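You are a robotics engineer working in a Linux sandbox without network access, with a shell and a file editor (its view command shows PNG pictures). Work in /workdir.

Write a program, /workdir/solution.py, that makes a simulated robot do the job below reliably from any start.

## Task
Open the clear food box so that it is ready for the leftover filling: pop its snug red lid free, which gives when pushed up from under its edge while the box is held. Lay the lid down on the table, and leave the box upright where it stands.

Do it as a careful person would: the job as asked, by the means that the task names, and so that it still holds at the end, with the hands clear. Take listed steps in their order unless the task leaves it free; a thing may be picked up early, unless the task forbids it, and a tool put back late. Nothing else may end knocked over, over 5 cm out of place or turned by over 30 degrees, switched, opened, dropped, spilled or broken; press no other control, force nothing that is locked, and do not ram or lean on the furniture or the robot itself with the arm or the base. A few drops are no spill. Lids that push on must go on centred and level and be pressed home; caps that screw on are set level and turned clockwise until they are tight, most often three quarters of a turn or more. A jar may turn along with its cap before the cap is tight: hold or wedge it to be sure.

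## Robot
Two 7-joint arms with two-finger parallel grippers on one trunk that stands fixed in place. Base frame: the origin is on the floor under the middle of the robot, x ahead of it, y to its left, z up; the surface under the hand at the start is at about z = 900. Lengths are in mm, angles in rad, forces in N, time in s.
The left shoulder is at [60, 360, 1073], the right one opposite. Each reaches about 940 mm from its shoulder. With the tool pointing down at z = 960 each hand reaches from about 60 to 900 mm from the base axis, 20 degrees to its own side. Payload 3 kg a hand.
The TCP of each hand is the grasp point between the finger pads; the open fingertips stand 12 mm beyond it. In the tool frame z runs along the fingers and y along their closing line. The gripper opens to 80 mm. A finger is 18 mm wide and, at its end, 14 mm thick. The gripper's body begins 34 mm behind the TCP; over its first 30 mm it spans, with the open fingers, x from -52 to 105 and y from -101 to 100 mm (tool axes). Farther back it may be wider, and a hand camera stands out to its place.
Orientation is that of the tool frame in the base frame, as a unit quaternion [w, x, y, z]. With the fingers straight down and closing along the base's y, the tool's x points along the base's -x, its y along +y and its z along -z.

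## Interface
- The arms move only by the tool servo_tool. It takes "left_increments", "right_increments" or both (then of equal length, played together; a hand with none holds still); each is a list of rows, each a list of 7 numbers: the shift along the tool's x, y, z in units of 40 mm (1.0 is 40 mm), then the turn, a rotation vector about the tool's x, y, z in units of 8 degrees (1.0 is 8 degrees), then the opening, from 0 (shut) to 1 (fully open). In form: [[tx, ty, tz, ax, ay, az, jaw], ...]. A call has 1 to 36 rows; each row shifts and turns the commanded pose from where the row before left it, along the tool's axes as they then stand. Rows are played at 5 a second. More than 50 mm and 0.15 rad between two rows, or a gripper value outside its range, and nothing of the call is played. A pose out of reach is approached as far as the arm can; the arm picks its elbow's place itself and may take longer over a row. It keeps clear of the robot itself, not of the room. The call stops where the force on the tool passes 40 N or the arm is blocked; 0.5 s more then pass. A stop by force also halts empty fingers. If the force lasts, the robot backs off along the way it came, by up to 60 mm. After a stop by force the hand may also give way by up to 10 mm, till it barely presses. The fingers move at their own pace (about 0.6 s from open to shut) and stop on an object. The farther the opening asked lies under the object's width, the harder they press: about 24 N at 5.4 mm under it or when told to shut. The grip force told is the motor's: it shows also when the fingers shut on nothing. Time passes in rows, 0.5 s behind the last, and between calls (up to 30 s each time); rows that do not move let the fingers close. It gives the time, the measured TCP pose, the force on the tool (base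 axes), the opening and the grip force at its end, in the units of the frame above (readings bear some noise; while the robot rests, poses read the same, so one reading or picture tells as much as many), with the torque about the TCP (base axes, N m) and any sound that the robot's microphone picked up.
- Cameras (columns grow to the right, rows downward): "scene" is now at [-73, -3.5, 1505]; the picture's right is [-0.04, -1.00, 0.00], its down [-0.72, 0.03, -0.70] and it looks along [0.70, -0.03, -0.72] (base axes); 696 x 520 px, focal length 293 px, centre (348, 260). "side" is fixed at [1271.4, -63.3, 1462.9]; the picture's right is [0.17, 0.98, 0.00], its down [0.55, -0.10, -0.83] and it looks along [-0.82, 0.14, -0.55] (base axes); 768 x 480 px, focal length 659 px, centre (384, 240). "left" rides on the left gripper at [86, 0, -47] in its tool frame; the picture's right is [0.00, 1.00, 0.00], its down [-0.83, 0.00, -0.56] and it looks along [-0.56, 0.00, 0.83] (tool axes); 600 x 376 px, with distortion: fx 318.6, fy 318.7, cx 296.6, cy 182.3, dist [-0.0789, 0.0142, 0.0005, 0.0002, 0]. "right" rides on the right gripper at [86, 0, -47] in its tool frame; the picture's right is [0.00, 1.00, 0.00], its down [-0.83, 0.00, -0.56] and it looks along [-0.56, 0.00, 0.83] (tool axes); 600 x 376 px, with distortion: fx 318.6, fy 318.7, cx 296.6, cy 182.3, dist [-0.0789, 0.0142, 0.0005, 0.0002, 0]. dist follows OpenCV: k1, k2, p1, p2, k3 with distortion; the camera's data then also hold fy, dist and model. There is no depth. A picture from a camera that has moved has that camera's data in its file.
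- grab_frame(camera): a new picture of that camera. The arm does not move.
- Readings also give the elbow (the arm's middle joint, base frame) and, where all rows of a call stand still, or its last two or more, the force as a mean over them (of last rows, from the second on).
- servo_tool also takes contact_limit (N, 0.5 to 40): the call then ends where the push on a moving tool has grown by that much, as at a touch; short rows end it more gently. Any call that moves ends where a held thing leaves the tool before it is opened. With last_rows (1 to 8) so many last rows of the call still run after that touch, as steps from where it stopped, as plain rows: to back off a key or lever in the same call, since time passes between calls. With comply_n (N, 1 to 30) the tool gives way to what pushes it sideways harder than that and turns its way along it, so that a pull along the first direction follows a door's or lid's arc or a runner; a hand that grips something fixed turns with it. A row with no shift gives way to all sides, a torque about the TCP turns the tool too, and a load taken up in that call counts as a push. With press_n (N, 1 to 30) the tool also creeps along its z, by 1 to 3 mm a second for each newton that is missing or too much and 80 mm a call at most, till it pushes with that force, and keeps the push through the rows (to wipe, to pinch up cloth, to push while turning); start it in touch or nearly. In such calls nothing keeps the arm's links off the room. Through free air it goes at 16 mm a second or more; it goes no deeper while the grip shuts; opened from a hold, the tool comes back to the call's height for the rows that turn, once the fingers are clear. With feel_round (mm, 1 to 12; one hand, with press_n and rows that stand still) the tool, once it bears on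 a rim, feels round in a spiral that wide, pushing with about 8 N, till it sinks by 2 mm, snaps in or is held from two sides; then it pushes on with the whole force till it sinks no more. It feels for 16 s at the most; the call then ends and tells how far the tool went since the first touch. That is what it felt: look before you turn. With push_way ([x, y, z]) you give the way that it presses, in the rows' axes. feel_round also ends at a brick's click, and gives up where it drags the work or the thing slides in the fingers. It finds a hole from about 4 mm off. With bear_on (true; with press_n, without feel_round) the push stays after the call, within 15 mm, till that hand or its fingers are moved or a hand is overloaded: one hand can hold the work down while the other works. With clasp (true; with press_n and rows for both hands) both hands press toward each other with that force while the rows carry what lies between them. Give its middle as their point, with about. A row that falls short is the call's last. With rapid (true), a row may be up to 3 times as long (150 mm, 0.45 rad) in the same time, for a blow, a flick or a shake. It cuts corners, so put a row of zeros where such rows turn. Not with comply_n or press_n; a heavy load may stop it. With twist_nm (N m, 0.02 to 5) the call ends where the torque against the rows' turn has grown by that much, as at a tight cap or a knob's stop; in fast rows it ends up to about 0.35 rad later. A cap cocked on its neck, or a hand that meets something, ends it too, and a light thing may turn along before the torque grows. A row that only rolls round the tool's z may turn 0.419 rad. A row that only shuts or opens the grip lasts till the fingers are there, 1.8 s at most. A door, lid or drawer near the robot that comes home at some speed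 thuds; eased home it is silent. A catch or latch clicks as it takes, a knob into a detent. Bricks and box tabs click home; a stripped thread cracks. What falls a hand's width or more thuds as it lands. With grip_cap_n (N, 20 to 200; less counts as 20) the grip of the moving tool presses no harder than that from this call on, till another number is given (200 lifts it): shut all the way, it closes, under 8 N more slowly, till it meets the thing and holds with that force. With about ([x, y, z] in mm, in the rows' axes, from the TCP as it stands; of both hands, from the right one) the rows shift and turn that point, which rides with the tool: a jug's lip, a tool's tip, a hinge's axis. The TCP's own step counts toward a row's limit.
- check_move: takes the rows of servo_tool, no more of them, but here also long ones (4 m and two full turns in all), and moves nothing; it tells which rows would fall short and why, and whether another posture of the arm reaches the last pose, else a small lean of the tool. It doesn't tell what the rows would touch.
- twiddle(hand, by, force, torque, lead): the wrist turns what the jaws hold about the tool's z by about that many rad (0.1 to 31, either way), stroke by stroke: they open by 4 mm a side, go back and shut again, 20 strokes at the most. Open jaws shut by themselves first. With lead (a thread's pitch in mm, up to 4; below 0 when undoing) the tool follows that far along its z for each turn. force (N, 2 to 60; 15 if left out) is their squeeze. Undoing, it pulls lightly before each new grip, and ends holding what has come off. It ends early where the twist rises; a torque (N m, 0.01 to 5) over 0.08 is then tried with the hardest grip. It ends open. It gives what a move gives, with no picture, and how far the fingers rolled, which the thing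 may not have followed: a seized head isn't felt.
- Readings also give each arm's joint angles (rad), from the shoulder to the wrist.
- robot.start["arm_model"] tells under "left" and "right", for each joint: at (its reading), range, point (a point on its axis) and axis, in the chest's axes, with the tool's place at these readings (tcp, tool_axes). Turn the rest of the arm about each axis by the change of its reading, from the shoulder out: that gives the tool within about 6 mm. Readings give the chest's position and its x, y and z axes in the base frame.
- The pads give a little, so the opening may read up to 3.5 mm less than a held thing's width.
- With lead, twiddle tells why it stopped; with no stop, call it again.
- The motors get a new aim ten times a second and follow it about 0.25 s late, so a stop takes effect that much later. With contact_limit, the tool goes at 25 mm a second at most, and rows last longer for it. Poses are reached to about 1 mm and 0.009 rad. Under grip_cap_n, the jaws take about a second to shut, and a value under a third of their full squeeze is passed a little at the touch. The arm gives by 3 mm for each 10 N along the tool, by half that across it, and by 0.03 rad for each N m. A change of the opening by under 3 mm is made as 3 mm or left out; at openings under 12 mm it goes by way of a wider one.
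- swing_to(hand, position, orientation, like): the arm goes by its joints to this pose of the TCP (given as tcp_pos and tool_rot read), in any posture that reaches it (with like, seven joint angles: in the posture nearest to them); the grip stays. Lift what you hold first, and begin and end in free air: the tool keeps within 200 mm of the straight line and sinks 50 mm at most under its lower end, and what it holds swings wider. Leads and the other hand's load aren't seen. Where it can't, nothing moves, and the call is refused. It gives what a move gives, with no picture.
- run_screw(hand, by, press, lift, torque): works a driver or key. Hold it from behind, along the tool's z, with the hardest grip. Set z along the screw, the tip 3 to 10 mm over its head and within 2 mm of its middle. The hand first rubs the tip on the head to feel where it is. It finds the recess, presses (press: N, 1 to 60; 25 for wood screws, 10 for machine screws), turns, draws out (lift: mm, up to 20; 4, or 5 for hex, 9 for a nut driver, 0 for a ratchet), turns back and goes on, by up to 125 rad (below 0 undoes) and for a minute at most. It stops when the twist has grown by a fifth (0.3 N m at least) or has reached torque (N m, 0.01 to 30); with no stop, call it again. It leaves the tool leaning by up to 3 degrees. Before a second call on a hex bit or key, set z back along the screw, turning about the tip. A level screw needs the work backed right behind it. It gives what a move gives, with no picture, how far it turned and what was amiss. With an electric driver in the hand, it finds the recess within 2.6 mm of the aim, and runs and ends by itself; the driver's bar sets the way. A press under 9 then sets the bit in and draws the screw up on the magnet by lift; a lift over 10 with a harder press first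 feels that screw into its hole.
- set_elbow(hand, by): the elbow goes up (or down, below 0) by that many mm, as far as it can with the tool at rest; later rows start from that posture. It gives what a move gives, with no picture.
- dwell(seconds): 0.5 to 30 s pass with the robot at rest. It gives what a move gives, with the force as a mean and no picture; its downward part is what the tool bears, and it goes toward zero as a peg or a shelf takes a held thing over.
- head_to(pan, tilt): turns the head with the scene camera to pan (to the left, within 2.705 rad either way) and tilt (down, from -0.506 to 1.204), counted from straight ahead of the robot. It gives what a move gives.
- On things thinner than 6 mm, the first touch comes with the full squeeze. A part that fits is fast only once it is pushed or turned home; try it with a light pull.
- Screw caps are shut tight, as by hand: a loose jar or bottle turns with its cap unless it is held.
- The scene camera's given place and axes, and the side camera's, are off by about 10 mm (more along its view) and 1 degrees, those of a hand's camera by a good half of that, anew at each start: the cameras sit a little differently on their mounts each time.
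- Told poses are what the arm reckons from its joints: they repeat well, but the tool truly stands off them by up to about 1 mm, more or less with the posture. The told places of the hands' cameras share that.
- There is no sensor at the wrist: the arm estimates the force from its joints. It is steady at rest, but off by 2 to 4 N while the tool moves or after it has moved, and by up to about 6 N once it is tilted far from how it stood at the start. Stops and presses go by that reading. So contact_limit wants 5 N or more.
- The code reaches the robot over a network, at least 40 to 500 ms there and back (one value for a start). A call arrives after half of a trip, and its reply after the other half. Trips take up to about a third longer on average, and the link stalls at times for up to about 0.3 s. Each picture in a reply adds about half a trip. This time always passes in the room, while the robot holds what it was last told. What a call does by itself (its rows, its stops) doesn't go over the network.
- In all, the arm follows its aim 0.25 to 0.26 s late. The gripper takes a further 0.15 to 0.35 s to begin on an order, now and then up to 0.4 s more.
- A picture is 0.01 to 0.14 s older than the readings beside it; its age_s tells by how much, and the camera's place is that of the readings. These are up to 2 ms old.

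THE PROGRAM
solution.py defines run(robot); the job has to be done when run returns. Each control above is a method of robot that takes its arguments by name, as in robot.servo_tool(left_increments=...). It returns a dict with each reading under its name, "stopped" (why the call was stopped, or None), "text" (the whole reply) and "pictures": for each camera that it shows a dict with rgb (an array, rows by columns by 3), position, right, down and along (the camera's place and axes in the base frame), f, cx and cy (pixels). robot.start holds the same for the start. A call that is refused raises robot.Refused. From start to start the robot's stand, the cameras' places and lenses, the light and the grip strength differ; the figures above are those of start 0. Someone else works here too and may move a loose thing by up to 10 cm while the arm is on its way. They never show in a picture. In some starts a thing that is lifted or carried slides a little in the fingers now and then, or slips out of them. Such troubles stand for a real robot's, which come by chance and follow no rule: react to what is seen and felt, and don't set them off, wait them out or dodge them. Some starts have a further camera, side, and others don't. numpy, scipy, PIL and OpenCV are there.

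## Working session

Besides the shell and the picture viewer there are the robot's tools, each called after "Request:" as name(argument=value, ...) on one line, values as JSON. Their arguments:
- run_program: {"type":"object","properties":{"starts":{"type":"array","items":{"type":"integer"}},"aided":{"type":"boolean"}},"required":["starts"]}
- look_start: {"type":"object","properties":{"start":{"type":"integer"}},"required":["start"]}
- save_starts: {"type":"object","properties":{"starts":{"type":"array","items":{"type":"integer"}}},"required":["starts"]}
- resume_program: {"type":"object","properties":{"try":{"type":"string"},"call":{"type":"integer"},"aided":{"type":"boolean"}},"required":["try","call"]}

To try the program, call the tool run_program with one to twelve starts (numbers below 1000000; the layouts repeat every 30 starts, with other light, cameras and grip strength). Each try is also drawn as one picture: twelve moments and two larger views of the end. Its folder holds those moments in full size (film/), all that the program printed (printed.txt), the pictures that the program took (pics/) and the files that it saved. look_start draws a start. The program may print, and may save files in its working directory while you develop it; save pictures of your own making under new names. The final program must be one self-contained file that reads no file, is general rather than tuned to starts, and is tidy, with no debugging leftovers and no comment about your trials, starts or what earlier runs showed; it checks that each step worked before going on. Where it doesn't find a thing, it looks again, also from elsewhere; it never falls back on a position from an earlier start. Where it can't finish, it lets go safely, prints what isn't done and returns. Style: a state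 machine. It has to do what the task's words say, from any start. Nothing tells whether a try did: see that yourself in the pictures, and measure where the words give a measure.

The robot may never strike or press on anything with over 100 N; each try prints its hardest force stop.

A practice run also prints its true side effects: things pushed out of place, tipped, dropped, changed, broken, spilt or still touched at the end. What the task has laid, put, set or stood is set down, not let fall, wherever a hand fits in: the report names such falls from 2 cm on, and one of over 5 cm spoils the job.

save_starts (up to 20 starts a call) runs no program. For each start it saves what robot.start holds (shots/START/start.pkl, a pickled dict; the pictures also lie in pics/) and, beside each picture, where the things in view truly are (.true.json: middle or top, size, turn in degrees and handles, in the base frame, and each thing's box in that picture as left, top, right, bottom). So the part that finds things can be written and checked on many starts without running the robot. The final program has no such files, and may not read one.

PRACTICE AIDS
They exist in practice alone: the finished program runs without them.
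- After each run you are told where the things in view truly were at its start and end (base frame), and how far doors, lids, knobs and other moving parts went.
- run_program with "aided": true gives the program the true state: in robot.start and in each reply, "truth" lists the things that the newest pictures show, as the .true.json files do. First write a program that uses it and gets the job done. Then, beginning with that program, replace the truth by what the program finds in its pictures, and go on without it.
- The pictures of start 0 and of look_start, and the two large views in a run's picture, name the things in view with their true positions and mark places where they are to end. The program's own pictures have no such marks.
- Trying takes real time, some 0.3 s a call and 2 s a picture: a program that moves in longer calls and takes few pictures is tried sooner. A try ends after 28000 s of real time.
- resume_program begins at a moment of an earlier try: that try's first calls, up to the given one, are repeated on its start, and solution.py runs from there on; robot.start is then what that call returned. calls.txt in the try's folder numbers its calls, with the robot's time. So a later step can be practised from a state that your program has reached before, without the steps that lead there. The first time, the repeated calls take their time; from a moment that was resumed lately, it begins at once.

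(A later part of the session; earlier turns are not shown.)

Request:
run_program(starts=[0,1,2,3,4,5,11], aided=true)

```text
start 0: the program ran to its end; ended at 126 s after 86 calls; force stops 0; side effects: none; picture: runs/017_start0/film.png
truly, at the start (base frame, mm): food box middle [780.0, 50.0, 930.0], turned -90.0 degrees; lid middle [780.0, 50.0, 959.0], turned -90.0 degrees
truly, at the end (base frame, mm): food box middle [780.0, 50.0, 930.0], turned -90.0 degrees; lid middle [666.0, 90.0, 913.0], turned -90.0 degrees; right table drawer middle [829.0, -250.0, 778.0], slid to 0.0 (shut 0.0, open 360.0); stained baking tray middle [1089.0, -310.0, 912.0], turned -89.0 degrees; glass mixing bowl middle [1103.0, 52.0, 951.0], turned -90.0 degrees; pumpkin filling middle [1098.0, 51.0, 932.0]; left table drawer middle [829.0, 350.0, 778.0], slid to 0.0 (shut 0.0, open 360.0); burnt pumpkin scrap middle [1182.0, -176.0, 904.0], turned -90.0 degrees
truly, parts that move: right table drawer slides from 0 (shut) to 360 (open) mm: 0 at the start, 0 to 0 on the way, 0 at the end; left table drawer slides from 0 (shut) to 360 (open) mm: 0 at the start, 0 to 0 on the way, 0 at the end
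Done: the box stands open in its place and its lid lies on the table.

start 1: the program ran to its end; ended at 168 s after 123 calls; force stops 0; side effects: none; picture: runs/017_start1/film.png
truly, at the start (base frame, mm): food box middle [830.0, 0.0, 930.0], turned -90.0 degrees; lid middle [830.0, 0.0, 959.0], turned -90.0 degrees
truly, at the end (base frame, mm): food box middle [830.0, 0.0, 930.0], turned -90.0 degrees; lid middle [805.0, 11.0, 966.0], turned -93.0 degrees; right table drawer middle [879.0, -300.0, 778.0], slid to 0.0 (shut 0.0, open 360.0); glass mixing bowl middle [1152.0, 2.0, 951.0], turned -90.0 degrees; pumpkin filling middle [1148.0, 1.0, 932.0]; left table drawer middle [879.0, 300.0, 778.0], slid to 0.0 (shut 0.0, open 360.0); stained baking tray middle [1139.0, -360.0, 912.0], turned -89.0 degrees; burnt pumpkin scrap middle [1232.0, -226.0, 904.0], turned -90.0 degrees
truly, parts that move: right table drawer slides from 0 (shut) to 360 (open) mm: 0 at the start, 0 to 0 on the way, 0 at the end; left table drawer slides from 0 (shut) to 360 (open) mm: 0 at the start, 0 to 0 on the way, 0 at the end
Not done: the lid is not seen lying on the table; the box is not seen open and upright in its place.

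start 2: the program ran to its end; ended at 104 s after 86 calls; force stops 0; side effects: none; picture: runs/017_start2/film.png
truly, at the start (base frame, mm): food box middle [780.0, 0.0, 930.0], turned -90.0 degrees; lid middle [780.0, 0.0, 959.0], turned -90.0 degrees
truly, at the end (base frame, mm): food box middle [792.0, -2.0, 930.0], turned -94.0 degrees; lid middle [664.0, 41.0, 913.0], turned -90.0 degrees; right table drawer middle [829.0, -300.0, 778.0], slid to 0.0 (shut 0.0, open 360.0); stained baking tray middle [1089.0, -360.0, 912.0], turned -89.0 degrees; glass mixing bowl middle [1102.0, 2.0, 951.0], turned -90.0 degrees; pumpkin filling middle [1098.0, 1.0, 932.0]; left table drawer middle [829.0, 300.0, 778.0], slid to 0.0 (shut 0.0, open 360.0); burnt pumpkin scrap middle [1182.0, -226.0, 904.0], turned -90.0 degrees
truly, parts that move: right table drawer slides from 0 (shut) to 360 (open) mm: 0 at the start, 0 to 0 on the way, 0 at the end; left table drawer slides from 0 (shut) to 360 (open) mm: 0 at the start, 0 to 0 on the way, 0 at the end
Done: the box stands open in its place and its lid lies on the table.

start 3: the program ran to its end; ended at 187 s after 126 calls; force stops 7, the hardest at 46 N; side effects: none; picture: runs/017_start3/film.png
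truly, at the start (base frame, mm): food box middle [780.0, 50.0, 930.0], turned -90.0 degrees; lid middle [780.0, 50.0, 959.0], turned -90.0 degrees
truly, at the end (base frame, mm): food box middle [780.0, 50.0, 930.0], turned -90.0 degrees; lid middle [686.0, 70.0, 949.0], turned -90.0 degrees; right table drawer middle [829.0, -250.0, 778.0], slid to 0.0 (shut 0.0, open 360.0); glass mixing bowl middle [1103.0, 52.0, 951.0], turned -90.0 degrees; pumpkin filling middle [1098.0, 51.0, 932.0]; stained baking tray middle [1089.0, -310.0, 912.0], turned -89.0 degrees
truly, parts that move: right table drawer slides from 0 (shut) to 360 (open) mm: 0 at the start, 0 to 0 on the way, 0 at the end; left table drawer slides from 0 (shut) to 360 (open) mm: 0 at the start, 0 to 0 on the way, 0 at the end
Not done: the lid is not seen lying on the table; the box is not seen open and upright in its place.

start 4: the program ran to its end; ended at 150 s after 122 calls; force stops 0; side effects: none; picture: runs/017_start4/film.png
truly, at the start (base frame, mm): food box middle [830.0, 0.0, 930.0], turned -90.0 degrees; lid middle [830.0, 0.0, 959.0], turned -90.0 degrees
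truly, at the end (base frame, mm): food box middle [830.0, 0.0, 930.0], turned -90.0 degrees; lid middle [754.0, 26.0, 938.0], turned -100.0 degrees; right table drawer middle [879.0, -300.0, 778.0], slid to 0.0 (shut 0.0, open 360.0); glass mixing bowl middle [1152.0, 2.0, 951.0], turned -90.0 degrees; pumpkin filling middle [1148.0, 1.0, 932.0]; stained baking tray middle [1139.0, -360.0, 912.0], turned -89.0 degrees; left table drawer middle [879.0, 300.0, 778.0], slid to 0.0 (shut 0.0, open 360.0); burnt pumpkin scrap middle [1232.0, -226.0, 904.0], turned -90.0 degrees
truly, parts that move: right table drawer slides from 0 (shut) to 360 (open) mm: 0 at the start, 0 to 0 on the way, 0 at the end; left table drawer slides from 0 (shut) to 360 (open) mm: 0 at the start, 0 to 0 on the way, 0 at the end
Not done: the lid is not seen lying on the table; the box is not seen open and upright in its place.

start 5: the program ran to its end; ended at 71 s after 57 calls; force stops 0; side effects: none; picture: runs/017_start5/film.png
truly, at the start (base frame, mm): food box middle [780.0, 0.0, 930.0], turned -90.0 degrees; lid middle [780.0, 0.0, 959.0], turned -90.0 degrees
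truly, at the end (base frame, mm): food box middle [780.0, 0.0, 930.0], turned -90.0 degrees; lid middle [626.0, 66.0, 913.0], turned -84.0 degrees; right table drawer middle [829.0, -300.0, 778.0], slid to 0.0 (shut 0.0, open 360.0); stained baking tray middle [1089.0, -360.0, 912.0], turned -89.0 degrees; glass mixing bowl middle [1102.0, 2.0, 951.0], turned -90.0 degrees; pumpkin filling middle [1098.0, 1.0, 932.0]; left table drawer middle [829.0, 300.0, 778.0], slid to 0.0 (shut 0.0, open 360.0); burnt pumpkin scrap middle [1182.0, -226.0, 904.0], turned -90.0 degrees
truly, parts that move: right table drawer slides from 0 (shut) to 360 (open) mm: 0 at the start, 0 to 0 on the way, 0 at the end; left table drawer slides from 0 (shut) to 360 (open) mm: 0 at the start, 0 to 0 on the way, 0 at the end
Done: the box stands open in its place and its lid lies on the table.

start 11: the program ran to its end; ended at 119 s after 84 calls; force stops 0; side effects: none; picture: runs/017_start11/film.png
truly, at the start (base frame, mm): food box middle [780.0, 0.0, 930.0], turned -90.0 degrees; lid middle [780.0, 0.0, 959.0], turned -90.0 degrees; left table drawer middle [829.0, 300.0, 778.0], slid to 0.0 (shut 0.0, open 360.0)
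truly, at the end (base frame, mm): food box middle [780.0, 0.0, 930.0], turned -90.0 degrees; lid middle [664.0, 58.0, 913.0], turned -90.0 degrees; right table drawer middle [829.0, -300.0, 778.0], slid to 0.0 (shut 0.0, open 360.0); stained baking tray middle [1089.0, -360.0, 912.0], turned -89.0 degrees; glass mixing bowl middle [1102.0, 2.0, 951.0], turned -90.0 degrees; pumpkin filling middle [1098.0, 1.0, 932.0]; left table drawer middle [829.0, 300.0, 778.0], slid to 0.0 (shut 0.0, open 360.0); burnt pumpkin scrap middle [1182.0, -226.0, 904.0], turned -90.0 degrees
truly, parts that move: left table drawer slides from 0 (shut) to 360 (open) mm: 0 at the start, 0 to 0 on the way, 0 at the end; right table drawer slides from 0 (shut) to 360 (open) mm: 0 at the start, 0 to 0 on the way, 0 at the end
Done: the box stands open in its place and its lid lies on the table.
```

```bash
cd /workdir; for s in 0 1 2; do echo "== $s"; awk '/cwd/{f=1} f' runs/017_start$s/log.txt | cut -c1-190 | head -60; done
```

```text
== 0
cwd /workdir/runs/017_start0
DROP at 0.0
  60.0 l move  [730.3  55.2 992. ] err[0. 0. 0.] F[-1.1, -0.3, -1.9] op19.2   food[780,50,930]y0t0 lid[779,50,987]y0t1
  61.9 l grip45 g0.0  [730.8  55.  992.1]  F[-1.1, -0.2, -1.1] op45.4   food[780,50,930]y0t0 lid[779,51,964]y-1t4
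  63.1 l move  [ 719.7   55.2 1002.8] err[-0.1  0.2  0.5] F[-1.2, -0.1, -2.2] op45.4   food[780,50,930]y0t0 lid[779,51,964]y-1t4
  65.7 l grip0 g18.1  [ 719.6   55.2 1003. ]  F[-1.0, -0.6, -2.9] op0.0   food[780,50,930]y0t0 lid[779,51,964]y-1t4
  67.6 l grip32 g0.1  [ 719.6   55.2 1003. ]  F[-0.9, -0.5, -2.5] op32.0   food[780,50,930]y0t0 lid[779,51,964]y-1t4
  69.2 l move  [ 708.3   54.7 1005.5] err[ 0.4 -0.5 -0.5] F[-0.9, -0.1, -3.5] op32.0   food[780,50,930]y0t0 lid[779,51,964]y-1t4
  70.9 l move  [ 679.2   55.9 1096. ] err[0.5 0.7 0. ] F[-1.6, -0.7, -2.4] op32.0   food[780,50,930]y0t0 lid[779,51,964]y-1t4
STATE locate_lid
  73.0 l move  [ 610.3  219.1 1100.6] err[-0.4  0.2 -0.2] F[-1.5, -1.1, -2.2] op32.0   food[780,50,930]y0t0 lid[779,51,964]y-1t4
    find#10 [781.   51.9 952.7] h-0.3 t3.7 share 0.84 cal True
    refine [780.2  53.2 953.5] h-0.2 t3.2 n 1 mount [ 0.9 -0.7 -3.7] [-0.1  0.2 -0.3]
STATE pinch_lid
  77.4 l move  [ 648.7   96.8 1034.5] err[ 0.6  0.  -0.3] F[-2.8, 1.3, -0.9] op40.0   food[780,50,930]y0t0 lid[779,51,964]y-1t4
    find#11 [780.4  50.9 953.3] h-0.7 t3.7 share 0.85 cal True
    refine [779.8  50.4 954.1] h-0.6 t3.5 n 2 mount [ 0.9 -1.5 -3.3] [-0.6  0.1 -0.3]
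  81.2 l move  [697.2  68.9 993.3] err[ 0.1  0.8 -0.8] F[-2.5, 0.1, -1.3] op40.0   food[780,50,930]y0t0 lid[779,51,964]y-1t4
    find#12 [779.3  51.  954.9] h-0.2 t3.3 share 0.84 cal True
    refine [779.3  50.1 955.1] h-0.6 t3.6 n 3 mount [ 0.9 -1.8 -3.1] [-0.8  0.2 -0.3]
  84.6 l move  [717.3  56.7 978.3] err[ 0.5 -0.1  0.5] F[-3.2, 0.8, -1.6] op40.0   food[779,51,930]y0t0 lid[779,51,964]y-1t4
    find#13 [780.4  49.4 954. ] h-1.1 t4.5 share 0.82 cal True
    refine [779.2  50.1 954.7] h-0.5 t3.4 n 4 mount [ 0.9 -1.7 -3.1] [-0.8  0.1 -0.3]
  88.7 l move  [729.9  56.5 965.9] err[-0.6  0.3  0. ] F[-1.9, -0.1, -1.5] op40.0   food[780,50,930]y0t0 lid[779,51,964]y-1t4
  90.6 l grip0 g23.9  [730.4  56.  966.1]  F[-1.1, -0.8, -0.1] op19.2   food[779,51,930]y0t0 lid[779,51,963]y0t2
STATE pop_lid
    tension -0.5
  94.4 l move  [730.4  56.  979.6] err[ 0.   0.  -0.5] F[-1.8, 0.0, -1.0] op19.2   food[780,50,930]y0t0 lid[779,51,976]y0t2
    tension 0.0
  97.5 l move  [730.4  55.5 994.2] err[ 0.  -0.5  0.1] F[-1.7, 0.2, -1.8] op19.2   food[780,50,930]y0t0 lid[779,50,990]y0t2
    tension 0.5
    find#14 [777.9  49.9 982.4] h-0.4 t2.5 share 0.73 cal True
STATE carry_lid
  104.5 l move  [621.8  94.1 950.8] err[-0.  -0.4 -0.1] F[-1.6, -1.6, -1.9] op19.2   food[780,50,930]y0t0 lid[668,89,935]y0t13
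STATE lay_lid
    find#15 [664.9  88.7 927.3] h-0.2 t14.0 share 0.72 cal True
  108.2 l move  [622.2  95.4 938.7] err[ 0.4  0.8 -0.4] F[-2.7, -2.7, -1.4] op19.2   food[780,50,930]y0t0 lid[669,91,923]y0t13
  109.9 l grip32 g0.1  [622.2  95.5 938.7]  F[-2.5, -2.6, -1.1] op32.3   food[780,50,930]y0t0 lid[666,90,913]y0t3
  111.3 l move  [612.5  95.  942.2] err[-0.6 -0.5  0.5] F[-2.4, -2.4, 0.4] op32.3   food[780,50,930]y0t0 lid[666,90,913]y0t3
  113.0 l move  [ 589.9   95.7 1030.3] err[-0.3  0.1 -1.4] F[-1.0, -1.9, -2.0] op32.3   food[780,50,930]y0t0 lid[666,90,913]y0t3
STATE locate_lid
  114.9 l move  [ 610.   218.8 1102.1] err[-0.7 -0.1  1.3] F[-1.4, 0.6, -0.6] op32.3   food[780,50,930]y0t0 lid[666,90,913]y0t3
    find#16 [665.2  93.5 904.1] h0.6 t4.3 share 0.88 cal True
    refine [665.2  93.7 903.9] h0.6 t4.7 n 1 mount [ 0.8 -0.7 -3.7] [-0.1  0.2 -0.3]
STATE check_box
  118.7 r grip80 g0.0  [779.8 -14.4 933.8]  F[-1.7, -0.7, -1.1] op80.0   food[780,50,930]y0t0 lid[666,90,913]y0t3
  120.9 r move  [779.9 -68.5 933.8] err[ 0.6 -0.2  0. ] F[-0.9, 0.7, -1.5] op80.0   food[780,50,930]y0t0 lid[666,90,913]y0t3
  122.8 r move  [ 779.   -68.7 1062.4] err[-0.3 -0.4 -1.4] F[-1.0, 1.6, -1.0] op80.0   food[780,50,930]y0t0 lid[666,90,913]y0t3
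  124.3 r move  [ 779.9 -139.9 1092. ] err[-0.1  1.2  1.2] F[-1.4, 1.6, -0.4] op80.0   food[780,50,930]y0t0 lid[666,90,913]y0t3
    box [782.2  48.9 900.8] h-0.2 t0.0
END []
== 1
cwd /workdir/runs/017_start1
DROP at 0.15
  55.2 l move  [763.5  16.1 994. ] err[-0.6 -0.3  0.8] F[-0.7, 2.2, 0.3] op19.1   food[830,0,930]y0t0 lid[812,11,988]y0t0
  56.9 l grip45 g0.2  [763.7  16.3 993.8]  F[-0.6, 2.4, 0.7] op45.1   food[830,0,930]y0t0 lid[805,11,966]y-3t13
  58.2 l move  [ 753.4   16.1 1003.8] err[ 0.7 -0.3 -0.2] F[-1.1, 2.6, 1.2] op45.1   food[830,0,930]y0t0 lid[805,11,966]y-3t13
  60.0 l grip0 g17.1  [ 753.4   16.  1003.8]  F[-1.2, 2.6, 1.2] op0.0   food[830,0,930]y0t0 lid[805,11,966]y-3t13
  61.8 l grip32 g0.1  [ 753.4   15.9 1003.8]  F[-1.2, 2.6, 1.1] op32.0   food[830,0,930]y0t0 lid[805,11,966]y-3t13
  63.3 l move  [ 741.6   16.3 1006.7] err[-0.1  0.3 -0.1] F[-1.3, 1.4, 2.2] op32.0   food[830,0,930]y0t0 lid[805,11,966]y-3t13
  64.8 l move  [ 712.3   15.9 1096. ] err[-0.2 -0.3 -0.8] F[-2.4, 3.2, -0.4] op32.0   food[830,0,930]y0t0 lid[805,11,966]y-3t13
STATE locate_lid
  66.8 l move  [ 659.2  169.9 1100.9] err[-0.6 -0.7  0.5] F[-1.1, 1.7, 1.6] op32.0   food[830,0,930]y0t0 lid[805,11,966]y-3t13
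    find#10 [806.   10.8 957.7] h-2.5 t12.7 share 0.83 cal True
    refine [805.3  10.7 958.2] h-3.2 t12.0 n 1 mount [-1.4  2.6  1.6] [0.1 0.  0.1]
STATE fetch_lid
  70.1 r grip80 g0.1  [829.6 -62.6 933.1]  F[1.1, 1.2, 2.8] op80.0   food[830,0,930]y0t0 lid[805,11,966]y-3t13
  72.3 r move  [ 829.7 -116.6  934.3] err[0.5 0.1 1.2] F[-0.1, 0.8, 2.9] op80.0   food[830,0,930]y0t0 lid[805,11,966]y-3t13
  74.0 r move  [ 828.7 -116.6 1062.1] err[-0.5  0.1 -1. ] F[1.0, 0.9, 2.7] op80.0   food[830,0,930]y0t0 lid[805,11,966]y-3t13
STATE locate_lid
  75.0 l move  [ 659.3  170.3 1101.1] err[-0.5 -0.3  0.7] F[-2.8, 1.4, 0.5] op32.0   food[830,0,930]y0t0 lid[805,11,966]y-3t13
    find#11 [805.9  10.7 957.5] h-2.9 t12.9 share 0.86 cal True
    refine [806.3  10.1 956.6] h-2.8 t12.6 n 2 mount [-1.4  2.5  1.6] [0.1 0.  0.1]
STATE fetch_lid
  79.8 l move FAIL [ 799.6   -4.2 1098.6] err[-17.7  21.   -0.7] F[-0.5, 0.1, 0.6] op22.0   food[830,0,930]y0t0 lid[805,11,966]y-3t13
    find#12 [806.4  11.4 958.6] h-3.1 t12.3 share 0.98 cal True
    refine [806.6  10.  958.5] h-2.9 t12.6 n 3 mount [-1.8  2.2  1.8] [-0.1  0.2  0.1]
  83.3 l move  [ 831.9   43.6 1039.3] err[-2.   1.5 -0.5] F[0.3, 0.9, 0.7] op22.0   food[830,0,930]y0t0 lid[805,11,966]y-3t13
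    find#13 [806.6   9.9 958.1] h-3.2 t12.3 share 0.91 cal True
    refine [806.8   9.3 958.2] h-3.0 t12.3 n 4 mount [-1.8  2.1  1.9] [-0.2  0.2  0.1]
  86.3 l move FAIL [ 831.7   43.3 1039.1] err[-8.7 33.7 33.6] F[0.1, 0.7, 1.3] op22.0   food[830,0,930]y0t0 lid[805,11,966]y-3t13
    find#14 [806.6   9.9 958.1] h-3.2 t12.3 share 0.91 cal True
    refine [806.7   9.3 958.2] h-3.1 t12.2 n 4 mount [-1.7  2.1  1.9] [-0.2  0.2  0.1]
  89.9 l move FAIL [ 831.6   39.4 1031.7] err[-11.7  30.6  40. ] F[-0.4, 0.0, 0.6] op22.0   food[830,0,930]y0t0 lid[805,11,966]y-3t13
  91.6 l grip0 g25.2  [ 831.5   39.4 1031.7]  F[-0.4, 0.0, 0.6] op0.0   food[830,0,930]y0t0 lid[805,11,966]y-3t13
  93.6 l grip32 g0.1  [ 831.5   39.4 1031.7]  F[-0.4, 0.0, 0.6] op32.0   food[830,0,930]y0t0 lid[805,11,966]y-3t13
  94.8 l move  [ 827.9   39.7 1034.5] err[-0.2 -0.6 -0.2] F[-0.7, 1.1, -0.6] op32.0   food[830,0,930]y0t0 lid[805,11,966]y-3t13
  95.9 l move FAIL [ 824.2   41.1 1067.6] err[  4.4  -1.4 -57.1] F[-1.1, -1.5, 2.3] op32.0   food[830,0,930]y0t0 lid[805,11,966]y-3t13
STATE locate_lid
  98.6 l move  [ 659.8  170.7 1100. ] err[-0.   0.1 -0.4] F[-1.4, 0.8, 0.2] op32.0   food[830,0,930]y0t0 lid[805,11,966]y-3t13
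    find#15 [806.2  10.8 957.8] h-2.8 t12.8 share 0.86 cal True
    refine [806.5   9.4 958.2] h-3.1 t12.2 n 4 mount [-1.7  2.1  1.8] [-0.2  0.2  0.1]
STATE fetch_lid
  103.5 l move FAIL [ 800.2   -1.4 1100.1] err[-18.3  23.7  -0.9] F[-1.1, 1.1, 1.1] op22.0   food[830,0,930]y0t0 lid[805,11,966]y-3t13
    find#16 [806.7  11.2 958.6] h-3.1 t12.4 share 0.99 cal True
    refine [806.8   9.4 958.3] h-3.1 t12.3 n 4 mount [-1.6  2.1  1.8] [-0.2  0.1  0.1]
  107.1 l move FAIL [ 825.4   32.9 1053.1] err[-9.2 -8.7 13.6] F[-0.8, 1.3, 0.3] op22.0   food[830,0,930]y0t0 lid[805,11,966]y-3t13
    find#17 [806.8  10.  958.1] h-3.2 t12.5 share 0.82 cal True
    refine [806.9   9.5 958.3] h-3.1 t12.5 n 4 mount [-1.7  2.2  1.8] [-0.2  0.2  0.1]
  110.2 l move FAIL [ 825.6   29.8 1045. ] err[-14.8  20.   39.3] F[0.2, 0.5, 0.0] op22.0   food[830,0,930]y0t0 lid[805,11,966]y-3t13
    find#18 [806.8   9.9 958. ] h-3.2 t12.5 share 0.80 cal True
    refine [806.9   9.5 958.4] h-3.1 t12.6 n 4 mount [-1.6  2.2  1.8] [-0.2  0.2  0.1]
  113.9 l move FAIL [ 826.3   27.1 1036.7] err[-16.9  18.1  44.5] F[-0.1, 0.5, 1.3] op22.0   food[830,0,930]y0t0 lid[805,11,966]y-3t13
  115.7 l grip0 g25.0  [ 826.3   27.2 1036.7]  F[-0.1, 0.5, 1.3] op0.0   food[830,0,930]y0t0 lid[805,11,966]y-3t13
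  117.4 l grip32 g0.1  [ 826.3   27.2 1036.7]  F[-0.1, 0.5, 1.3] op32.0   food[830,0,930]y0t0 lid[805,11,966]y-3t13
  118.6 l move  [ 823.    28.2 1038.9] err[ 0.2  0.1 -0.8] F[1.5, 1.0, -0.7] op32.0   food[830,0,930]y0t0 lid[805,11,966]y-3t13
  119.9 l move FAIL [ 817.8   29.6 1072.8] err[  3.6  -0.6 -56.9] F[-0.8, -0.2, 0.0] op32.0   food[830,0,930]y0t0 lid[805,11,966]y-3t13
STATE locate_lid
  122.5 l move  [ 660.6  171.6 1100.1] err[ 0.8  1.  -0.3] F[-1.1, 0.6, 0.8] op32.0   food[830,0,930]y0t0 lid[805,11,966]y-3t13
    find#19 [806.6  10.4 957.9] h-2.8 t13.0 share 0.86 cal True
    refine [806.8   9.6 958.3] h-3.1 t12.6 n 4 mount [-1.6  2.3  1.8] [-0.1  0.1  0.1]
STATE fetch_lid
== 2
cwd /workdir/runs/017_start2
DROP at 0.3
  48.9 l move  [695.6  16.9 992.7] err[-0.9  0.1  0.4] F[3.5, 0.3, 0.3] op18.9   food[780,0,930]y0t0 lid[744,13,988]y0t0
  50.5 l grip45 g0.0  [695.7  17.  992.7]  F[3.5, 0.3, 0.6] op44.9   food[780,0,930]y0t0 lid[721,20,944]y-6t53
  51.4 l move  [ 684.5   16.7 1003.3] err[-0.2 -0.2  0.4] F[5.1, 0.2, -2.5] op44.9   food[780,0,930]y0t0 lid[721,20,944]y-6t53
  53.0 l grip0 g26.0  [ 684.6   16.7 1003.3]  F[5.1, 0.0, -2.4] op0.0   food[780,0,930]y0t0 lid[721,20,944]y-6t53
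  54.9 l grip32 g0.0  [ 684.6   16.7 1003.3]  F[5.0, 0.2, -2.5] op31.9   food[780,0,930]y0t0 lid[721,20,944]y-6t53
  56.3 l move  [ 673.5   17.5 1006.7] err[0.7 0.9 0.4] F[2.8, 0.7, -2.2] op31.9   food[780,0,930]y0t0 lid[721,20,944]y-6t53
  57.7 l move  [ 642.9   16.4 1096.3] err[-0.6  0.   0. ] F[4.8, 1.2, -2.0] op31.9   food[780,0,930]y0t0 lid[720,19,944]y-6t52
STATE locate_lid
  59.7 l move  [ 611.2  169.8 1100. ] err[ 1.2 -0.3 -0.6] F[2.9, -0.2, -1.0] op31.9   food[780,0,930]y0t0 lid[719,19,943]y-6t51
    find#10 [725.4  17.7 937.6] h-5.9 t50.4 share 0.94 cal True
    refine [725.5  18.2 937.5] h-5.4 t49.5 n 1 mount [2.4 0.6 0. ] [ 0.1  0.5 -0.2]
STATE fetch_lid
  62.7 r grip80 g0.1  [780.2 -62.8 933.2]  F[0.2, 3.3, 0.9] op80.1   food[780,0,930]y0t0 lid[719,19,943]y-6t51
  64.8 r move  [ 779.8 -117.5  933.7] err[-0.1 -0.7  0.5] F[1.2, 2.7, 0.0] op80.1   food[780,0,930]y0t0 lid[719,19,943]y-6t51
  66.4 r move  [ 779.9 -116.6 1062.9] err[-0.   0.2 -0.3] F[0.8, 3.6, -0.2] op80.1   food[780,0,930]y0t0 lid[719,19,943]y-6t51
STATE locate_lid
  67.2 l move  [ 609.9  170.  1100.1] err[-0.1 -0.1 -0.5] F[3.3, 0.1, -1.6] op31.9   food[780,0,930]y0t0 lid[719,19,943]y-6t51
    find#11 [725.   18.1 937.6] h-5.9 t50.6 share 0.92 cal True
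    refine [725.3  18.2 937.4] h-5.6 t49.7 n 2 mount [ 2.4  0.7 -0. ] [ 0.1  0.5 -0.2]
STATE fetch_lid
  70.9 l move  [ 646.6  -14.4 1057.8] err[0.6 0.9 0.7] F[2.0, 1.9, -0.1] op22.0   food[780,0,930]y0t0 lid[719,19,943]y-6t51
    find#12 [724.4  19.9 937.7] h-6.6 t51.9 share 1.00 cal True
    refine [724.7  18.4 936.9] h-6.4 t50.3 n 3 mount [ 2.6  1.  -0.2] [ 0.3  0.4 -0.2]
  74.0 l move  [ 696.8   52.2 1017.2] err[-0.8  0.1 -0.4] F[3.0, -0.2, -0.5] op22.0   food[780,0,930]y0t0 lid[719,19,943]y-6t51
    find#13 [725.   17.9 938.1] h-6.3 t50.2 share 0.88 cal True
    refine [725.4  17.8 937.8] h-6.3 t50.2 n 4 mount [ 2.3  0.7 -0. ] [ 0.1  0.5 -0.2]
  76.9 l move  [723.2  18.8 995.2] err[ 0.7  0.4 -0.5] F[3.2, 1.1, -2.0] op22.0   food[780,0,930]y0t0 lid[719,19,943]y-6t51
    find#14 [724.8  19.1 938.5] h-6.0 t50.6 share 0.84 cal True
    refine [725.4  18.4 937.9] h-6.3 t50.6 n 4 mount [ 2.2  0.9 -0.1] [ 0.3  0.6 -0.2]
  80.3 l move  [733.1  18.1 987.4] err[0.1 0.2 0.4] F[3.3, -2.4, -1.2] op22.0   food[780,0,930]y0t0 lid[719,19,943]y-6t51
  81.7 l grip0 g43.9  [733.4  17.8 987.1]  F[3.1, -1.2, -1.0] op10.8   food[781,0,930]y0t0 lid[719,18,943]y-6t51
  85.1 l move  [ 733.9   18.3 1057.1] err[0.5 0.5 0.6] F[2.9, 1.9, -3.0] op10.8   food[781,0,930]y0t0 lid[720,19,1013]y-6t51
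    find#15 [ 724.8   18.2 1009.6] h-6.2 t52.3 share 0.88 cal True
STATE carry_lid
  90.5 l move  [705.6  41.3 944. ] err[-1.4  0.3  0.4] F[2.3, 0.5, -2.3] op10.8   food[781,0,930]y0t0 lid[663,40,928]y0t2
STATE lay_lid
    find#16 [662.4  40.5 921.7] h0.1 t1.0 share 0.95 cal True
  93.2 l move FAIL [707.5  40.8 939.9] err[ 0.5 -0.2  7.1] F[1.2, -1.0, -1.9] op10.8 stopped in row 4 (left hand): the force on the tool changed by as much as was asked; the commanded pose n
  94.8 l grip32 g0.0  [707.5  40.7 939.9]  F[1.8, -0.7, -1.3] op31.7   food[792,-2,930]y-4t0 lid[664,41,913]y0t3
  95.6 l move  [707.4  41.8 943.1] err[-0.4  1.   0.2] F[1.2, -1.6, -1.4] op31.7   food[792,-2,930]y-4t0 lid[664,41,913]y0t3
  96.8 l move  [ 708.6   40.8 1032.6] err[-0.  -0.4 -0.3] F[1.8, 0.4, -1.1] op31.7   food[792,-2,930]y-4t0 lid[664,41,913]y0t3
STATE locate_lid
  98.7 l move  [ 609.2  169.8 1099.6] err[-0.8 -0.3 -1. ] F[3.1, 1.4, -0.2] op31.7   food[792,-2,930]y-4t0 lid[664,41,913]y0t3
    find#17 [663.6  41.5 904.2] h0.3 t3.5 share 0.83 cal True
    refine [663.7  41.8 903.9] h0.5 t4.2 n 1 mount [2.5 0.7 0. ] [ 0.1  0.4 -0.2]
STATE check_box
  101.6 r grip80 g0.2  [ 780.7 -116.3 1063.2]  F[0.0, 3.3, 0.5] op80.1   food[792,-2,930]y-4t0 lid[664,41,913]y0t3
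  102.8 r move  [ 779.9 -189.3 1090.4] err[-0.1  0.6 -0.2] F[-0.3, 3.7, 0.8] op80.1   food[792,-2,930]y-4t0 lid[664,41,913]y0t3
    box [791.8  -3.5 900.6] h-3.0 t0.0
END []
```

```bash
cd /workdir; for s in 3 4 ; do echo "== $s"; awk '/cwd/{f=1} f' runs/017_start$s/log.txt | cut -c1-230 | head -40; done;  for s in 5 11; do echo "== $s"; awk '/cwd/{f=1} f' runs/017_start$s/log.txt | cut -c1-200 | grep -v 'find#' | head -48; done; cat runs/017_start5/printed.txt; ls runs/017_start5
```

```text
== 3
cwd /workdir/runs/017_start3
DROP at 0.45
  53.8 l move  [678.1  72.5 992.4] err[-0.5 -0.4 -0.4] F[0.8, 0.2, 1.1] op18.9   food[780,50,930]y0t0 lid[727,68,988]y0t2
  55.4 l grip45 g0.0  [679.2  72.2 992.4]  F[0.3, -0.3, 0.3] op44.8   food[780,50,930]y0t0 lid[682,71,949]y0t104
  56.3 l move  [ 668.1   72.8 1002.1] err[-0.1  0.6 -0.5] F[0.7, 0.0, 0.5] op44.8   food[780,50,930]y0t0 lid[676,71,949]y-1t107
  58.2 l grip0 g27.7  [ 667.8   73.  1003.9]  F[0.8, 0.7, 4.7] op0.0   food[780,50,930]y0t0 lid[686,70,949]y0t89
  59.9 l grip32 g0.1  [ 668.    72.2 1003. ]  F[1.5, -0.5, 1.9] op31.8   food[780,50,930]y0t0 lid[686,70,949]y0t89
  61.4 l move  [ 656.5   72.8 1006.5] err[0.2 0.6 0.5] F[1.7, 0.0, 0.3] op31.8   food[780,50,930]y0t0 lid[686,70,949]y0t90
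  62.8 l move  [ 626.3   72.6 1095.5] err[-0.6  0.4 -0.5] F[1.2, 1.2, 1.3] op31.8   food[780,50,930]y0t0 lid[686,70,949]y0t90
STATE locate_lid
  64.5 l move  [ 610.2  218.9 1100.8] err[ 0.3 -0.8  0.4] F[1.1, 0.7, 0.0] op31.8   food[780,50,930]y0t0 lid[686,70,949]y0t90
    find#10 [693.9  71.5 948.4] h0.9 t89.6 share 0.95 cal True
    refine [694.5  70.3 948. ] h0.5 t89.7 n 1 mount [ 1.1  1.1 -1. ] [ 0.1 -0.1 -0.1]
STATE fetch_lid
  67.8 r grip80 g0.2  [779.6 -12.8 933. ]  F[1.8, 0.7, 1.6] op80.1   food[780,50,930]y0t0 lid[686,70,949]y0t90
  69.8 r move  [779.6 -67.2 932.5] err[ 0.1 -0.6 -0.5] F[1.5, 0.9, 2.6] op80.1   food[780,50,930]y0t0 lid[686,70,949]y0t90
  71.5 r move  [ 779.6  -66.  1063.4] err[0.1 0.6 0.4] F[1.3, 1.2, 0.8] op80.1   food[780,50,930]y0t0 lid[686,70,949]y0t90
STATE locate_lid
  72.4 l move  [ 609.5  219.8 1101. ] err[-0.4  0.1  0.6] F[0.6, 1.0, 0.4] op31.8   food[780,50,930]y0t0 lid[686,70,949]y0t90
    find#11 [694.1  70.6 948. ] h0.6 t90.0 share 0.94 cal True
    refine [694.7  69.5 947.3] h0.5 t89.7 n 2 mount [ 1.2  1.1 -1. ] [ 0.1 -0.1 -0.1]
STATE fetch_lid
  77.5 l move  [560.6  27.9 989.6] err[ 1.  -0.2  0.5] F[0.3, 2.0, 3.0] op22.0   food[780,50,930]y0t0 lid[686,70,949]y0t90
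    find#12 [693.6  71.1 948.2] h0.5 t89.5 share 0.98 cal True
    refine [693.2  71.3 948.3] h-179.4 t88.9 n 1 mount [ 1.1  1.2 -1. ] [ 0.1 -0.1 -0.1]
  84.1 l move FAIL [587.8  32.  990.8] err[-29.7  -8.4   1.2] F[0.5, 2.4, 0.7] op22.0   food[780,50,930]y0t0 lid[686,70,949]y0t90
    find#13 [694.1  70.6 948.1] h179.1 t89.1 share 0.98 cal True
    refine [694.2  70.2 948.3] h-179.4 t89.8 n 2 mount [ 0.9  1.2 -1. ] [ 0.1 -0.  -0.1]
  86.9 l move FAIL [589.   32.3 992. ] err[-65.8 -37.5   1.1] F[-0.8, 1.6, 1.6] op22.0   food[780,50,930]y0t0 lid[686,70,949]y0t90
    find#14 [694.2  70.3 948.4] h179.5 t89.5 share 1.00 cal True
    refine [694.3  70.1 948.4] h-179.3 t90.0 n 3 mount [ 0.9  1.3 -1.1] [ 0.2  0.  -0.1]
  92.2 l move FAIL [ 596.5   29.8 1006.1] err[-72.5 -40.   15.1] F[0.1, 2.1, 0.9] op22.0   food[780,50,930]y0t0 lid[686,70,949]y0t90
  94.0 l grip0 g28.2  [ 596.8   30.3 1006.5]  F[0.2, 1.9, 1.3] op0.0   food[780,50,930]y0t0 lid[686,70,949]y0t90
  95.8 l grip32 g0.1  [ 596.8   30.3 1006.5]  F[0.2, 1.9, 1.3] op31.8   food[780,50,930]y0t0 lid[686,70,949]y0t90
  97.6 l move  [ 581.3   30.3 1008.6] err[ 0.5  0.6 -0.9] F[0.8, 0.7, 1.6] op31.8   food[780,50,930]y0t0 lid[686,70,949]y0t90
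  99.3 l move  [ 540.    29.7 1097.6] err[-0.9  1.6 -1.9] F[0.9, 1.6, 1.6] op31.8   food[780,50,930]y0t0 lid[686,70,949]y0t90
STATE locate_lid
  103.2 l move  [ 610.3  219.6 1099.6] err[ 0.4 -0.1 -0.8] F[-0.2, -0.8, 0.8] op31.8   food[780,50,930]y0t0 lid[686,70,949]y0t90
    find#15 [694.6  69.7 947.4] h-179.6 t89.8 share 0.95 cal True
    refine [694.3  70.2 948.5] h-179.6 t89.7 n 4 mount [ 1.   1.  -0.9] [-0.  -0.  -0.1]
== 4
cwd /workdir/runs/017_start4
DROP at 0.6
  50.0 l move  [712.5  38.5 992.7] err[-0.2  0.2  0. ] F[-0.9, -1.6, 0.6] op19.1   food[830,0,930]y0t0 lid[761,35,986]y0t2
  51.6 l grip45 g0.1  [712.5  38.5 992.8]  F[-0.8, -1.4, 0.9] op45.0   food[830,0,930]y0t0 lid[754,26,938]y-9t40
  52.5 l move  [ 701.4   38.9 1001.9] err[-0.1  0.4 -1.1] F[-0.4, -2.7, 0.4] op45.0   food[830,0,930]y0t0 lid[754,26,938]y-9t40
  54.0 l grip0 g32.0  [ 701.2   38.7 1003.2]  F[-0.8, -2.5, 0.5] op0.0   food[830,0,930]y0t0 lid[754,26,938]y-10t40
  55.9 l grip32 g0.0  [ 701.6   38.7 1002.8]  F[-1.4, -2.4, 1.4] op32.0   food[830,0,930]y0t0 lid[754,26,938]y-10t40
  57.3 l move  [ 690.    38.5 1006.4] err[ 0.2 -0.2  0.6] F[1.5, -1.4, 0.4] op32.0   food[830,0,930]y0t0 lid[754,26,938]y-10t40
  58.7 l move  [ 660.    38.5 1094.6] err[-0.4 -0.3 -1.2] F[-0.7, -1.3, -0.4] op32.0   food[830,0,930]y0t0 lid[754,26,938]y-10t40
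STATE locate_lid
  60.4 l move  [ 660.   170.5 1100.8] err[-0.3  0.5  0.3] F[-0.6, -1.1, -0.4] op32.0   food[830,0,930]y0t0 lid[754,26,938]y-10t40
    find#10 [758.3  23.9 932.4] h-9.3 t40.3 share 0.96 cal True
    refine [758.1  23.7 932.4] h-9.6 t40.1 n 1 mount [-3.  -3.5  6.9] [ 0.2  0.1 -0.3]
STATE fetch_lid
  63.2 r grip80 g0.0  [830.  -63.6 933.2]  F[0.6, 3.2, 3.2] op79.9   food[830,0,930]y0t0 lid[754,26,938]y-10t40
  65.4 r move  [ 829.9 -117.2  934. ] err[0.2 0.5 0.8] F[-1.0, 3.5, 2.6] op79.9   food[830,0,930]y0t0 lid[754,26,938]y-10t40
  67.0 r move  [ 829.7 -118.  1062.1] err[ 0.  -0.3 -1.1] F[-0.8, 1.6, 2.8] op79.9   food[830,0,930]y0t0 lid[754,26,938]y-10t40
STATE locate_lid
  67.8 l move  [ 660.1  170.3 1100.6] err[-0.2  0.3  0.1] F[0.6, -2.0, 1.0] op32.0   food[830,0,930]y0t0 lid[754,26,938]y-10t40
    find#11 [758.2  23.6 932.5] h-9.4 t40.4 share 0.95 cal True
    refine [758.1  23.5 932.6] h-9.7 t40.1 n 2 mount [-2.9 -3.6  6.9] [ 0.2  0.1 -0.3]
STATE fetch_lid
  71.4 l move  [ 697.2   -6.2 1063.8] err[-0.5  0.2  0.2] F[-0.7, -1.3, -0.1] op22.0   food[830,0,930]y0t0 lid[754,26,938]y-10t40
    find#12 [757.8  25.8 932. ] h-9.7 t41.2 share 1.00 cal True
    refine [757.6  24.2 931.5] h-9.6 t40.0 n 3 mount [-2.6 -3.3  6.7] [ 0.4 -0.1 -0.3]
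  74.5 l move  [ 747.3   56.  1017.4] err[ 0.1 -0.7  1. ] F[-0.4, -2.5, 0.4] op22.0   food[830,0,930]y0t0 lid[754,26,938]y-10t40
    find#13 [758.4  23.2 932.2] h-9.4 t39.3 share 0.86 cal True
    refine [758.4  23.2 932. ] h-9.6 t39.2 n 4 mount [-2.9 -3.6  6.9] [ 0.2  0.1 -0.3]
  77.2 l move  [766.2  22.  989.1] err[-0.3 -0.1 -0.4] F[0.4, -0.5, 0.4] op22.0   food[830,0,930]y0t0 lid[754,26,938]y-10t40
    find#14 [755.5  23.4 936.6] h-9.4 t46.1 share 0.85 cal True
    refine [755.7  23.1 936.3] h-9.9 t45.8 n 1 mount [-3.  -3.4  6.9] [ 0.3  0.1 -0.4]
  80.8 l move  [766.8  21.4 984.1] err[-0.3  0.1 -0.4] F[-1.1, -2.1, 1.8] op22.0   food[830,0,930]y0t0 lid[754,26,938]y-10t40
  82.4 l grip0 g32.5  [766.9  21.5 983.9]  F[-1.0, -2.0, 1.9] op0.0   food[830,0,930]y0t0 lid[754,26,938]y-10t40
  84.0 l grip32 g0.1  [766.9  21.5 984. ]  F[-1.0, -2.0, 1.9] op32.0   food[830,0,930]y0t0 lid[754,26,938]y-10t40
  85.2 l move  [755.7  23.5 987.3] err[0.  0.1 0.3] F[-0.3, -1.9, 0.1] op32.0   food[830,0,930]y0t0 lid[754,26,938]y-10t40
  86.7 l move  [ 727.8   29.  1075.7] err[ 0.3  0.7 -1.3] F[-0.9, -0.9, -0.2] op32.0   food[830,0,930]y0t0 lid[754,26,938]y-10t40
STATE locate_lid
  88.5 l move  [ 659.7  169.8 1100.1] err[-0.6 -0.2 -0.4] F[0.0, -1.6, 0.7] op32.0   food[830,0,930]y0t0 lid[754,26,938]y-10t40
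    find#15 [758.4  23.9 932.4] h-9.2 t40.5 share 0.95 cal True
    refine [758.3  23.9 932.4] h-9.4 t40.1 n 1 mount [-3.  -3.5  6.9] [ 0.2  0.1 -0.4]
== 5
cwd /workdir/runs/017_start5
DROP at 1.0
  51.0 l move  [614.9  75.6 993.5] err[-0.6 -0.4 -1. ] F[0.2, 0.6, -0.3] op19.1   food[780,0,930]y0t0 lid[663,71,988]y0t0
  52.9 l grip45 g0.1  [614.9  75.7 993.6]  F[0.1, 0.6, -0.1] op45.2   food[780,0,930]y0t0 lid[626,66,913]y6t3
  53.8 l move  [ 604.2   75.7 1003.9] err[0.3 0.  0.1] F[1.7, 0.0, -0.6] op45.2   food[780,0,930]y0t0 lid[626,66,913]y6t3
  55.6 l grip0 g25.9  [ 604.1   75.8 1004. ]  F[2.0, 0.1, -0.2] op0.0   food[780,0,930]y0t0 lid[626,66,913]y6t3
  57.2 l grip32 g0.1  [ 604.1   75.8 1004.1]  F[1.9, 0.1, -0.2] op32.0   food[780,0,930]y0t0 lid[626,66,913]y6t3
  58.7 l move  [ 593.3   75.4 1007.8] err[ 0.9 -0.4  0.7] F[1.3, 1.1, 0.7] op32.0   food[780,0,930]y0t0 lid[626,66,913]y6t3
  60.1 l move  [ 562.2   76.6 1097. ] err[-0.8  0.9 -0.1] F[1.3, -0.4, 0.6] op32.0   food[780,0,930]y0t0 lid[626,66,913]y6t3
STATE locate_lid
  61.6 l move  [ 609.8  168.9 1099.7] err[-0.3 -0.7  0.2] F[-0.1, 0.3, -0.8] op32.0   food[780,0,930]y0t0 lid[626,66,913]y6t3
    refine [626.   65.6 905.5] h5.8 t3.4 n 1 mount [-3.5 -1.4  0.2] [ 0.2  0.8 -0.5]
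STATE check_box
  64.6 r grip80 g0.1  [780.1 -63.6 932.1]  F[-1.7, -2.7, -0.5] op80.0   food[780,0,930]y0t0 lid[626,66,913]y6t3
  66.6 r move  [ 779.7 -117.7  931.9] err[-0.5 -0.2 -0.2] F[0.7, -2.8, -0.8] op80.0   food[780,0,930]y0t0 lid[626,66,913]y6t3
  68.3 r move  [ 780.8 -118.2 1061.9] err[ 0.6 -0.7 -0.2] F[-1.7, -2.9, -0.6] op80.0   food[780,0,930]y0t0 lid[626,66,913]y6t3
  69.5 r move  [ 780.1 -190.  1089.8] err[-0.1  0.4  0.3] F[-0.5, -1.5, -2.4] op80.0   food[780,0,930]y0t0 lid[626,66,913]y6t3
    box [780.1  -3.4 899.5] h0.0 t0.0
END []
== 11
cwd /workdir/runs/017_start11
DROP at 1.0
  59.0 l move  [615.3  60.6 993.5] err[-0.5 -0.2  0.5] F[2.9, -0.7, -2.8] op18.9   food[780,0,930]y0t0 lid[664,56,988]y0t0
  61.0 l grip45 g0.1  [615.4  60.8 993.3]  F[2.9, -0.8, -2.5] op44.9   food[780,0,930]y0t0 lid[637,64,913]y3t3
  62.2 l move  [ 604.2   60.9 1003.4] err[-0.3  0.1 -0.2] F[2.6, 1.7, -3.6] op44.9   food[780,0,930]y0t0 lid[637,64,913]y3t3
  64.2 l grip0 g31.0  [ 604.2   60.8 1003.3]  F[2.5, 1.6, -3.6] op0.0   food[780,0,930]y0t0 lid[637,64,913]y3t3
  66.1 l grip32 g0.1  [ 604.3   60.8 1003.3]  F[2.5, 1.7, -3.6] op32.0   food[780,0,930]y0t0 lid[637,64,913]y3t3
  67.7 l move  [ 592.9   60.7 1006.3] err[ 0.3 -0.1  0. ] F[1.9, 0.2, -3.2] op32.0   food[780,0,930]y0t0 lid[637,64,913]y3t3
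  69.4 l move  [ 562.9   61.  1096.8] err[-0.5  0.1  0.5] F[0.4, 0.6, -3.9] op32.0   food[780,0,930]y0t0 lid[637,64,913]y3t3
STATE locate_lid
  71.1 l move  [ 609.6  169.7 1100.3] err[-0.3 -0.4  0.4] F[2.7, -0.3, -1.6] op32.0   food[780,0,930]y0t0 lid[637,64,913]y3t3
    refine [636.3  62.1 902.9] h3.1 t2.7 n 1 mount [-0.6 -5.3 -5.5] [ 0.3 -0.2  0.3]
  74.5 r grip80 g0.1  [779.6 -63.2 932.6]  F[-0.4, -2.9, -0.3] op80.0   food[780,0,930]y0t0 lid[637,64,913]y3t3
  76.7 r move  [ 779.6 -116.9  932.1] err[ 0.   0.3 -0.5] F[-0.9, -0.6, 0.6] op80.0   food[780,0,930]y0t0 lid[637,64,913]y3t3
  78.5 r move  [ 779.4 -117.5 1063.1] err[-0.2 -0.3  0.5] F[-3.1, -1.1, -1.4] op80.0   food[780,0,930]y0t0 lid[637,64,913]y3t3
STATE fetch_lid
  80.5 l move  [ 597.4   14.8 1036.1] err[-0.5  1.  -0.7] F[3.8, 3.3, -1.8] op22.0   food[780,0,930]y0t0 lid[637,64,913]y3t3
    refine [637.   63.8 904.7] h3.2 t3.8 n 2 mount [-0.9 -5.2 -5.6] [ 0.4 -0.   0.2]
  84.3 l move  [592.5  86.4 982.3] err[-0.2  0.   0.7] F[0.7, 0.4, -1.8] op22.0   food[780,0,930]y0t0 lid[637,64,913]y3t3
    refine [637.3  64.9 904.6] h3.1 t3.7 n 3 mount [-0.8 -4.7 -5.8] [ 0.6 -0.1  0.3]
  87.7 l move  [595.2  60.7 943.3] err[ 0.6  0.7 -0.2] F[2.4, 1.4, -1.0] op22.0   food[780,0,930]y0t0 lid[637,64,913]y3t3
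    refine [637.2  64.8 904.5] h3.2 t3.8 n 4 mount [-0.8 -4.8 -5.8] [ 0.6 -0.1  0.2]
  92.1 l move FAIL [595.3  60.  930. ] err[ 0.8 -0.8  0.5] F[1.8, 0.9, 0.9] op22.0 stopped in row 5 (left hand): the force on the tool changed by as much as was asked; the commanded pose now lies on t
  93.9 l grip0 g41.7  [595.3  60.  930.1]  F[2.2, 0.9, 0.5] op10.7   food[780,0,930]y0t0 lid[638,64,914]y3t3
  97.9 l move  [ 594.4   60.7 1009.9] err[-0.9  0.7  0.4] F[3.8, 1.1, -4.0] op10.7   food[780,0,930]y0t0 lid[637,64,993]y3t3
STATE carry_lid
  102.2 l move  [621.8  55.6 948.9] err[ 0.  -0.1 -0.4] F[1.9, 1.7, -0.8] op10.7   food[780,0,930]y0t0 lid[664,57,931]y0t4
STATE lay_lid
  105.6 l move  [621.5  55.7 935.8] err[0.1 0.5 0.5] F[1.8, 3.2, -0.5] op10.7   food[780,0,930]y0t0 lid[664,57,919]y0t5
  107.4 l grip32 g0.1  [621.3  55.4 935.8]  F[2.7, 2.8, -0.6] op31.7   food[780,0,930]y0t0 lid[664,58,913]y0t3
  108.4 l move  [621.1  53.9 938.4] err[-0.3  0.2 -0.4] F[2.1, 1.5, -2.3] op31.7   food[780,0,930]y0t0 lid[664,58,913]y0t3
  110.0 l move  [ 621.2   49.8 1028.8] err[-0.3  0.3  0. ] F[2.5, 2.1, -0.7] op31.7   food[780,0,930]y0t0 lid[664,58,913]y0t3
STATE locate_lid
  111.8 l move  [ 610.2  169.1 1099.2] err[ 0.3 -1.  -0.7] F[1.8, -0.1, -3.3] op31.7   food[780,0,930]y0t0 lid[664,58,913]y0t3
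    refine [664.7  54.5 900.8] h0.8 t2.4 n 1 mount [-0.8 -5.2 -5.6] [ 0.3 -0.1  0.2]
STATE check_box
  115.3 r grip80 g0.0  [ 779.3 -117.  1063. ]  F[-0.9, -2.3, -0.2] op80.0   food[780,0,930]y0t0 lid[664,58,913]y0t3
  116.7 r move  [ 779.4 -189.1 1089.7] err[-0.5  0.8 -0.2] F[-1.0, -1.9, -1.2] op80.0   food[780,0,930]y0t0 lid[664,58,913]y0t3
    box [779.9  -1.4 899.9] h0.0 t0.0
END []
Done: the box stands open in its place and its lid lies on the table.
calls.txt
film
film.png
log.txt
pics
printed.txt
solution.py
views.pkl
```

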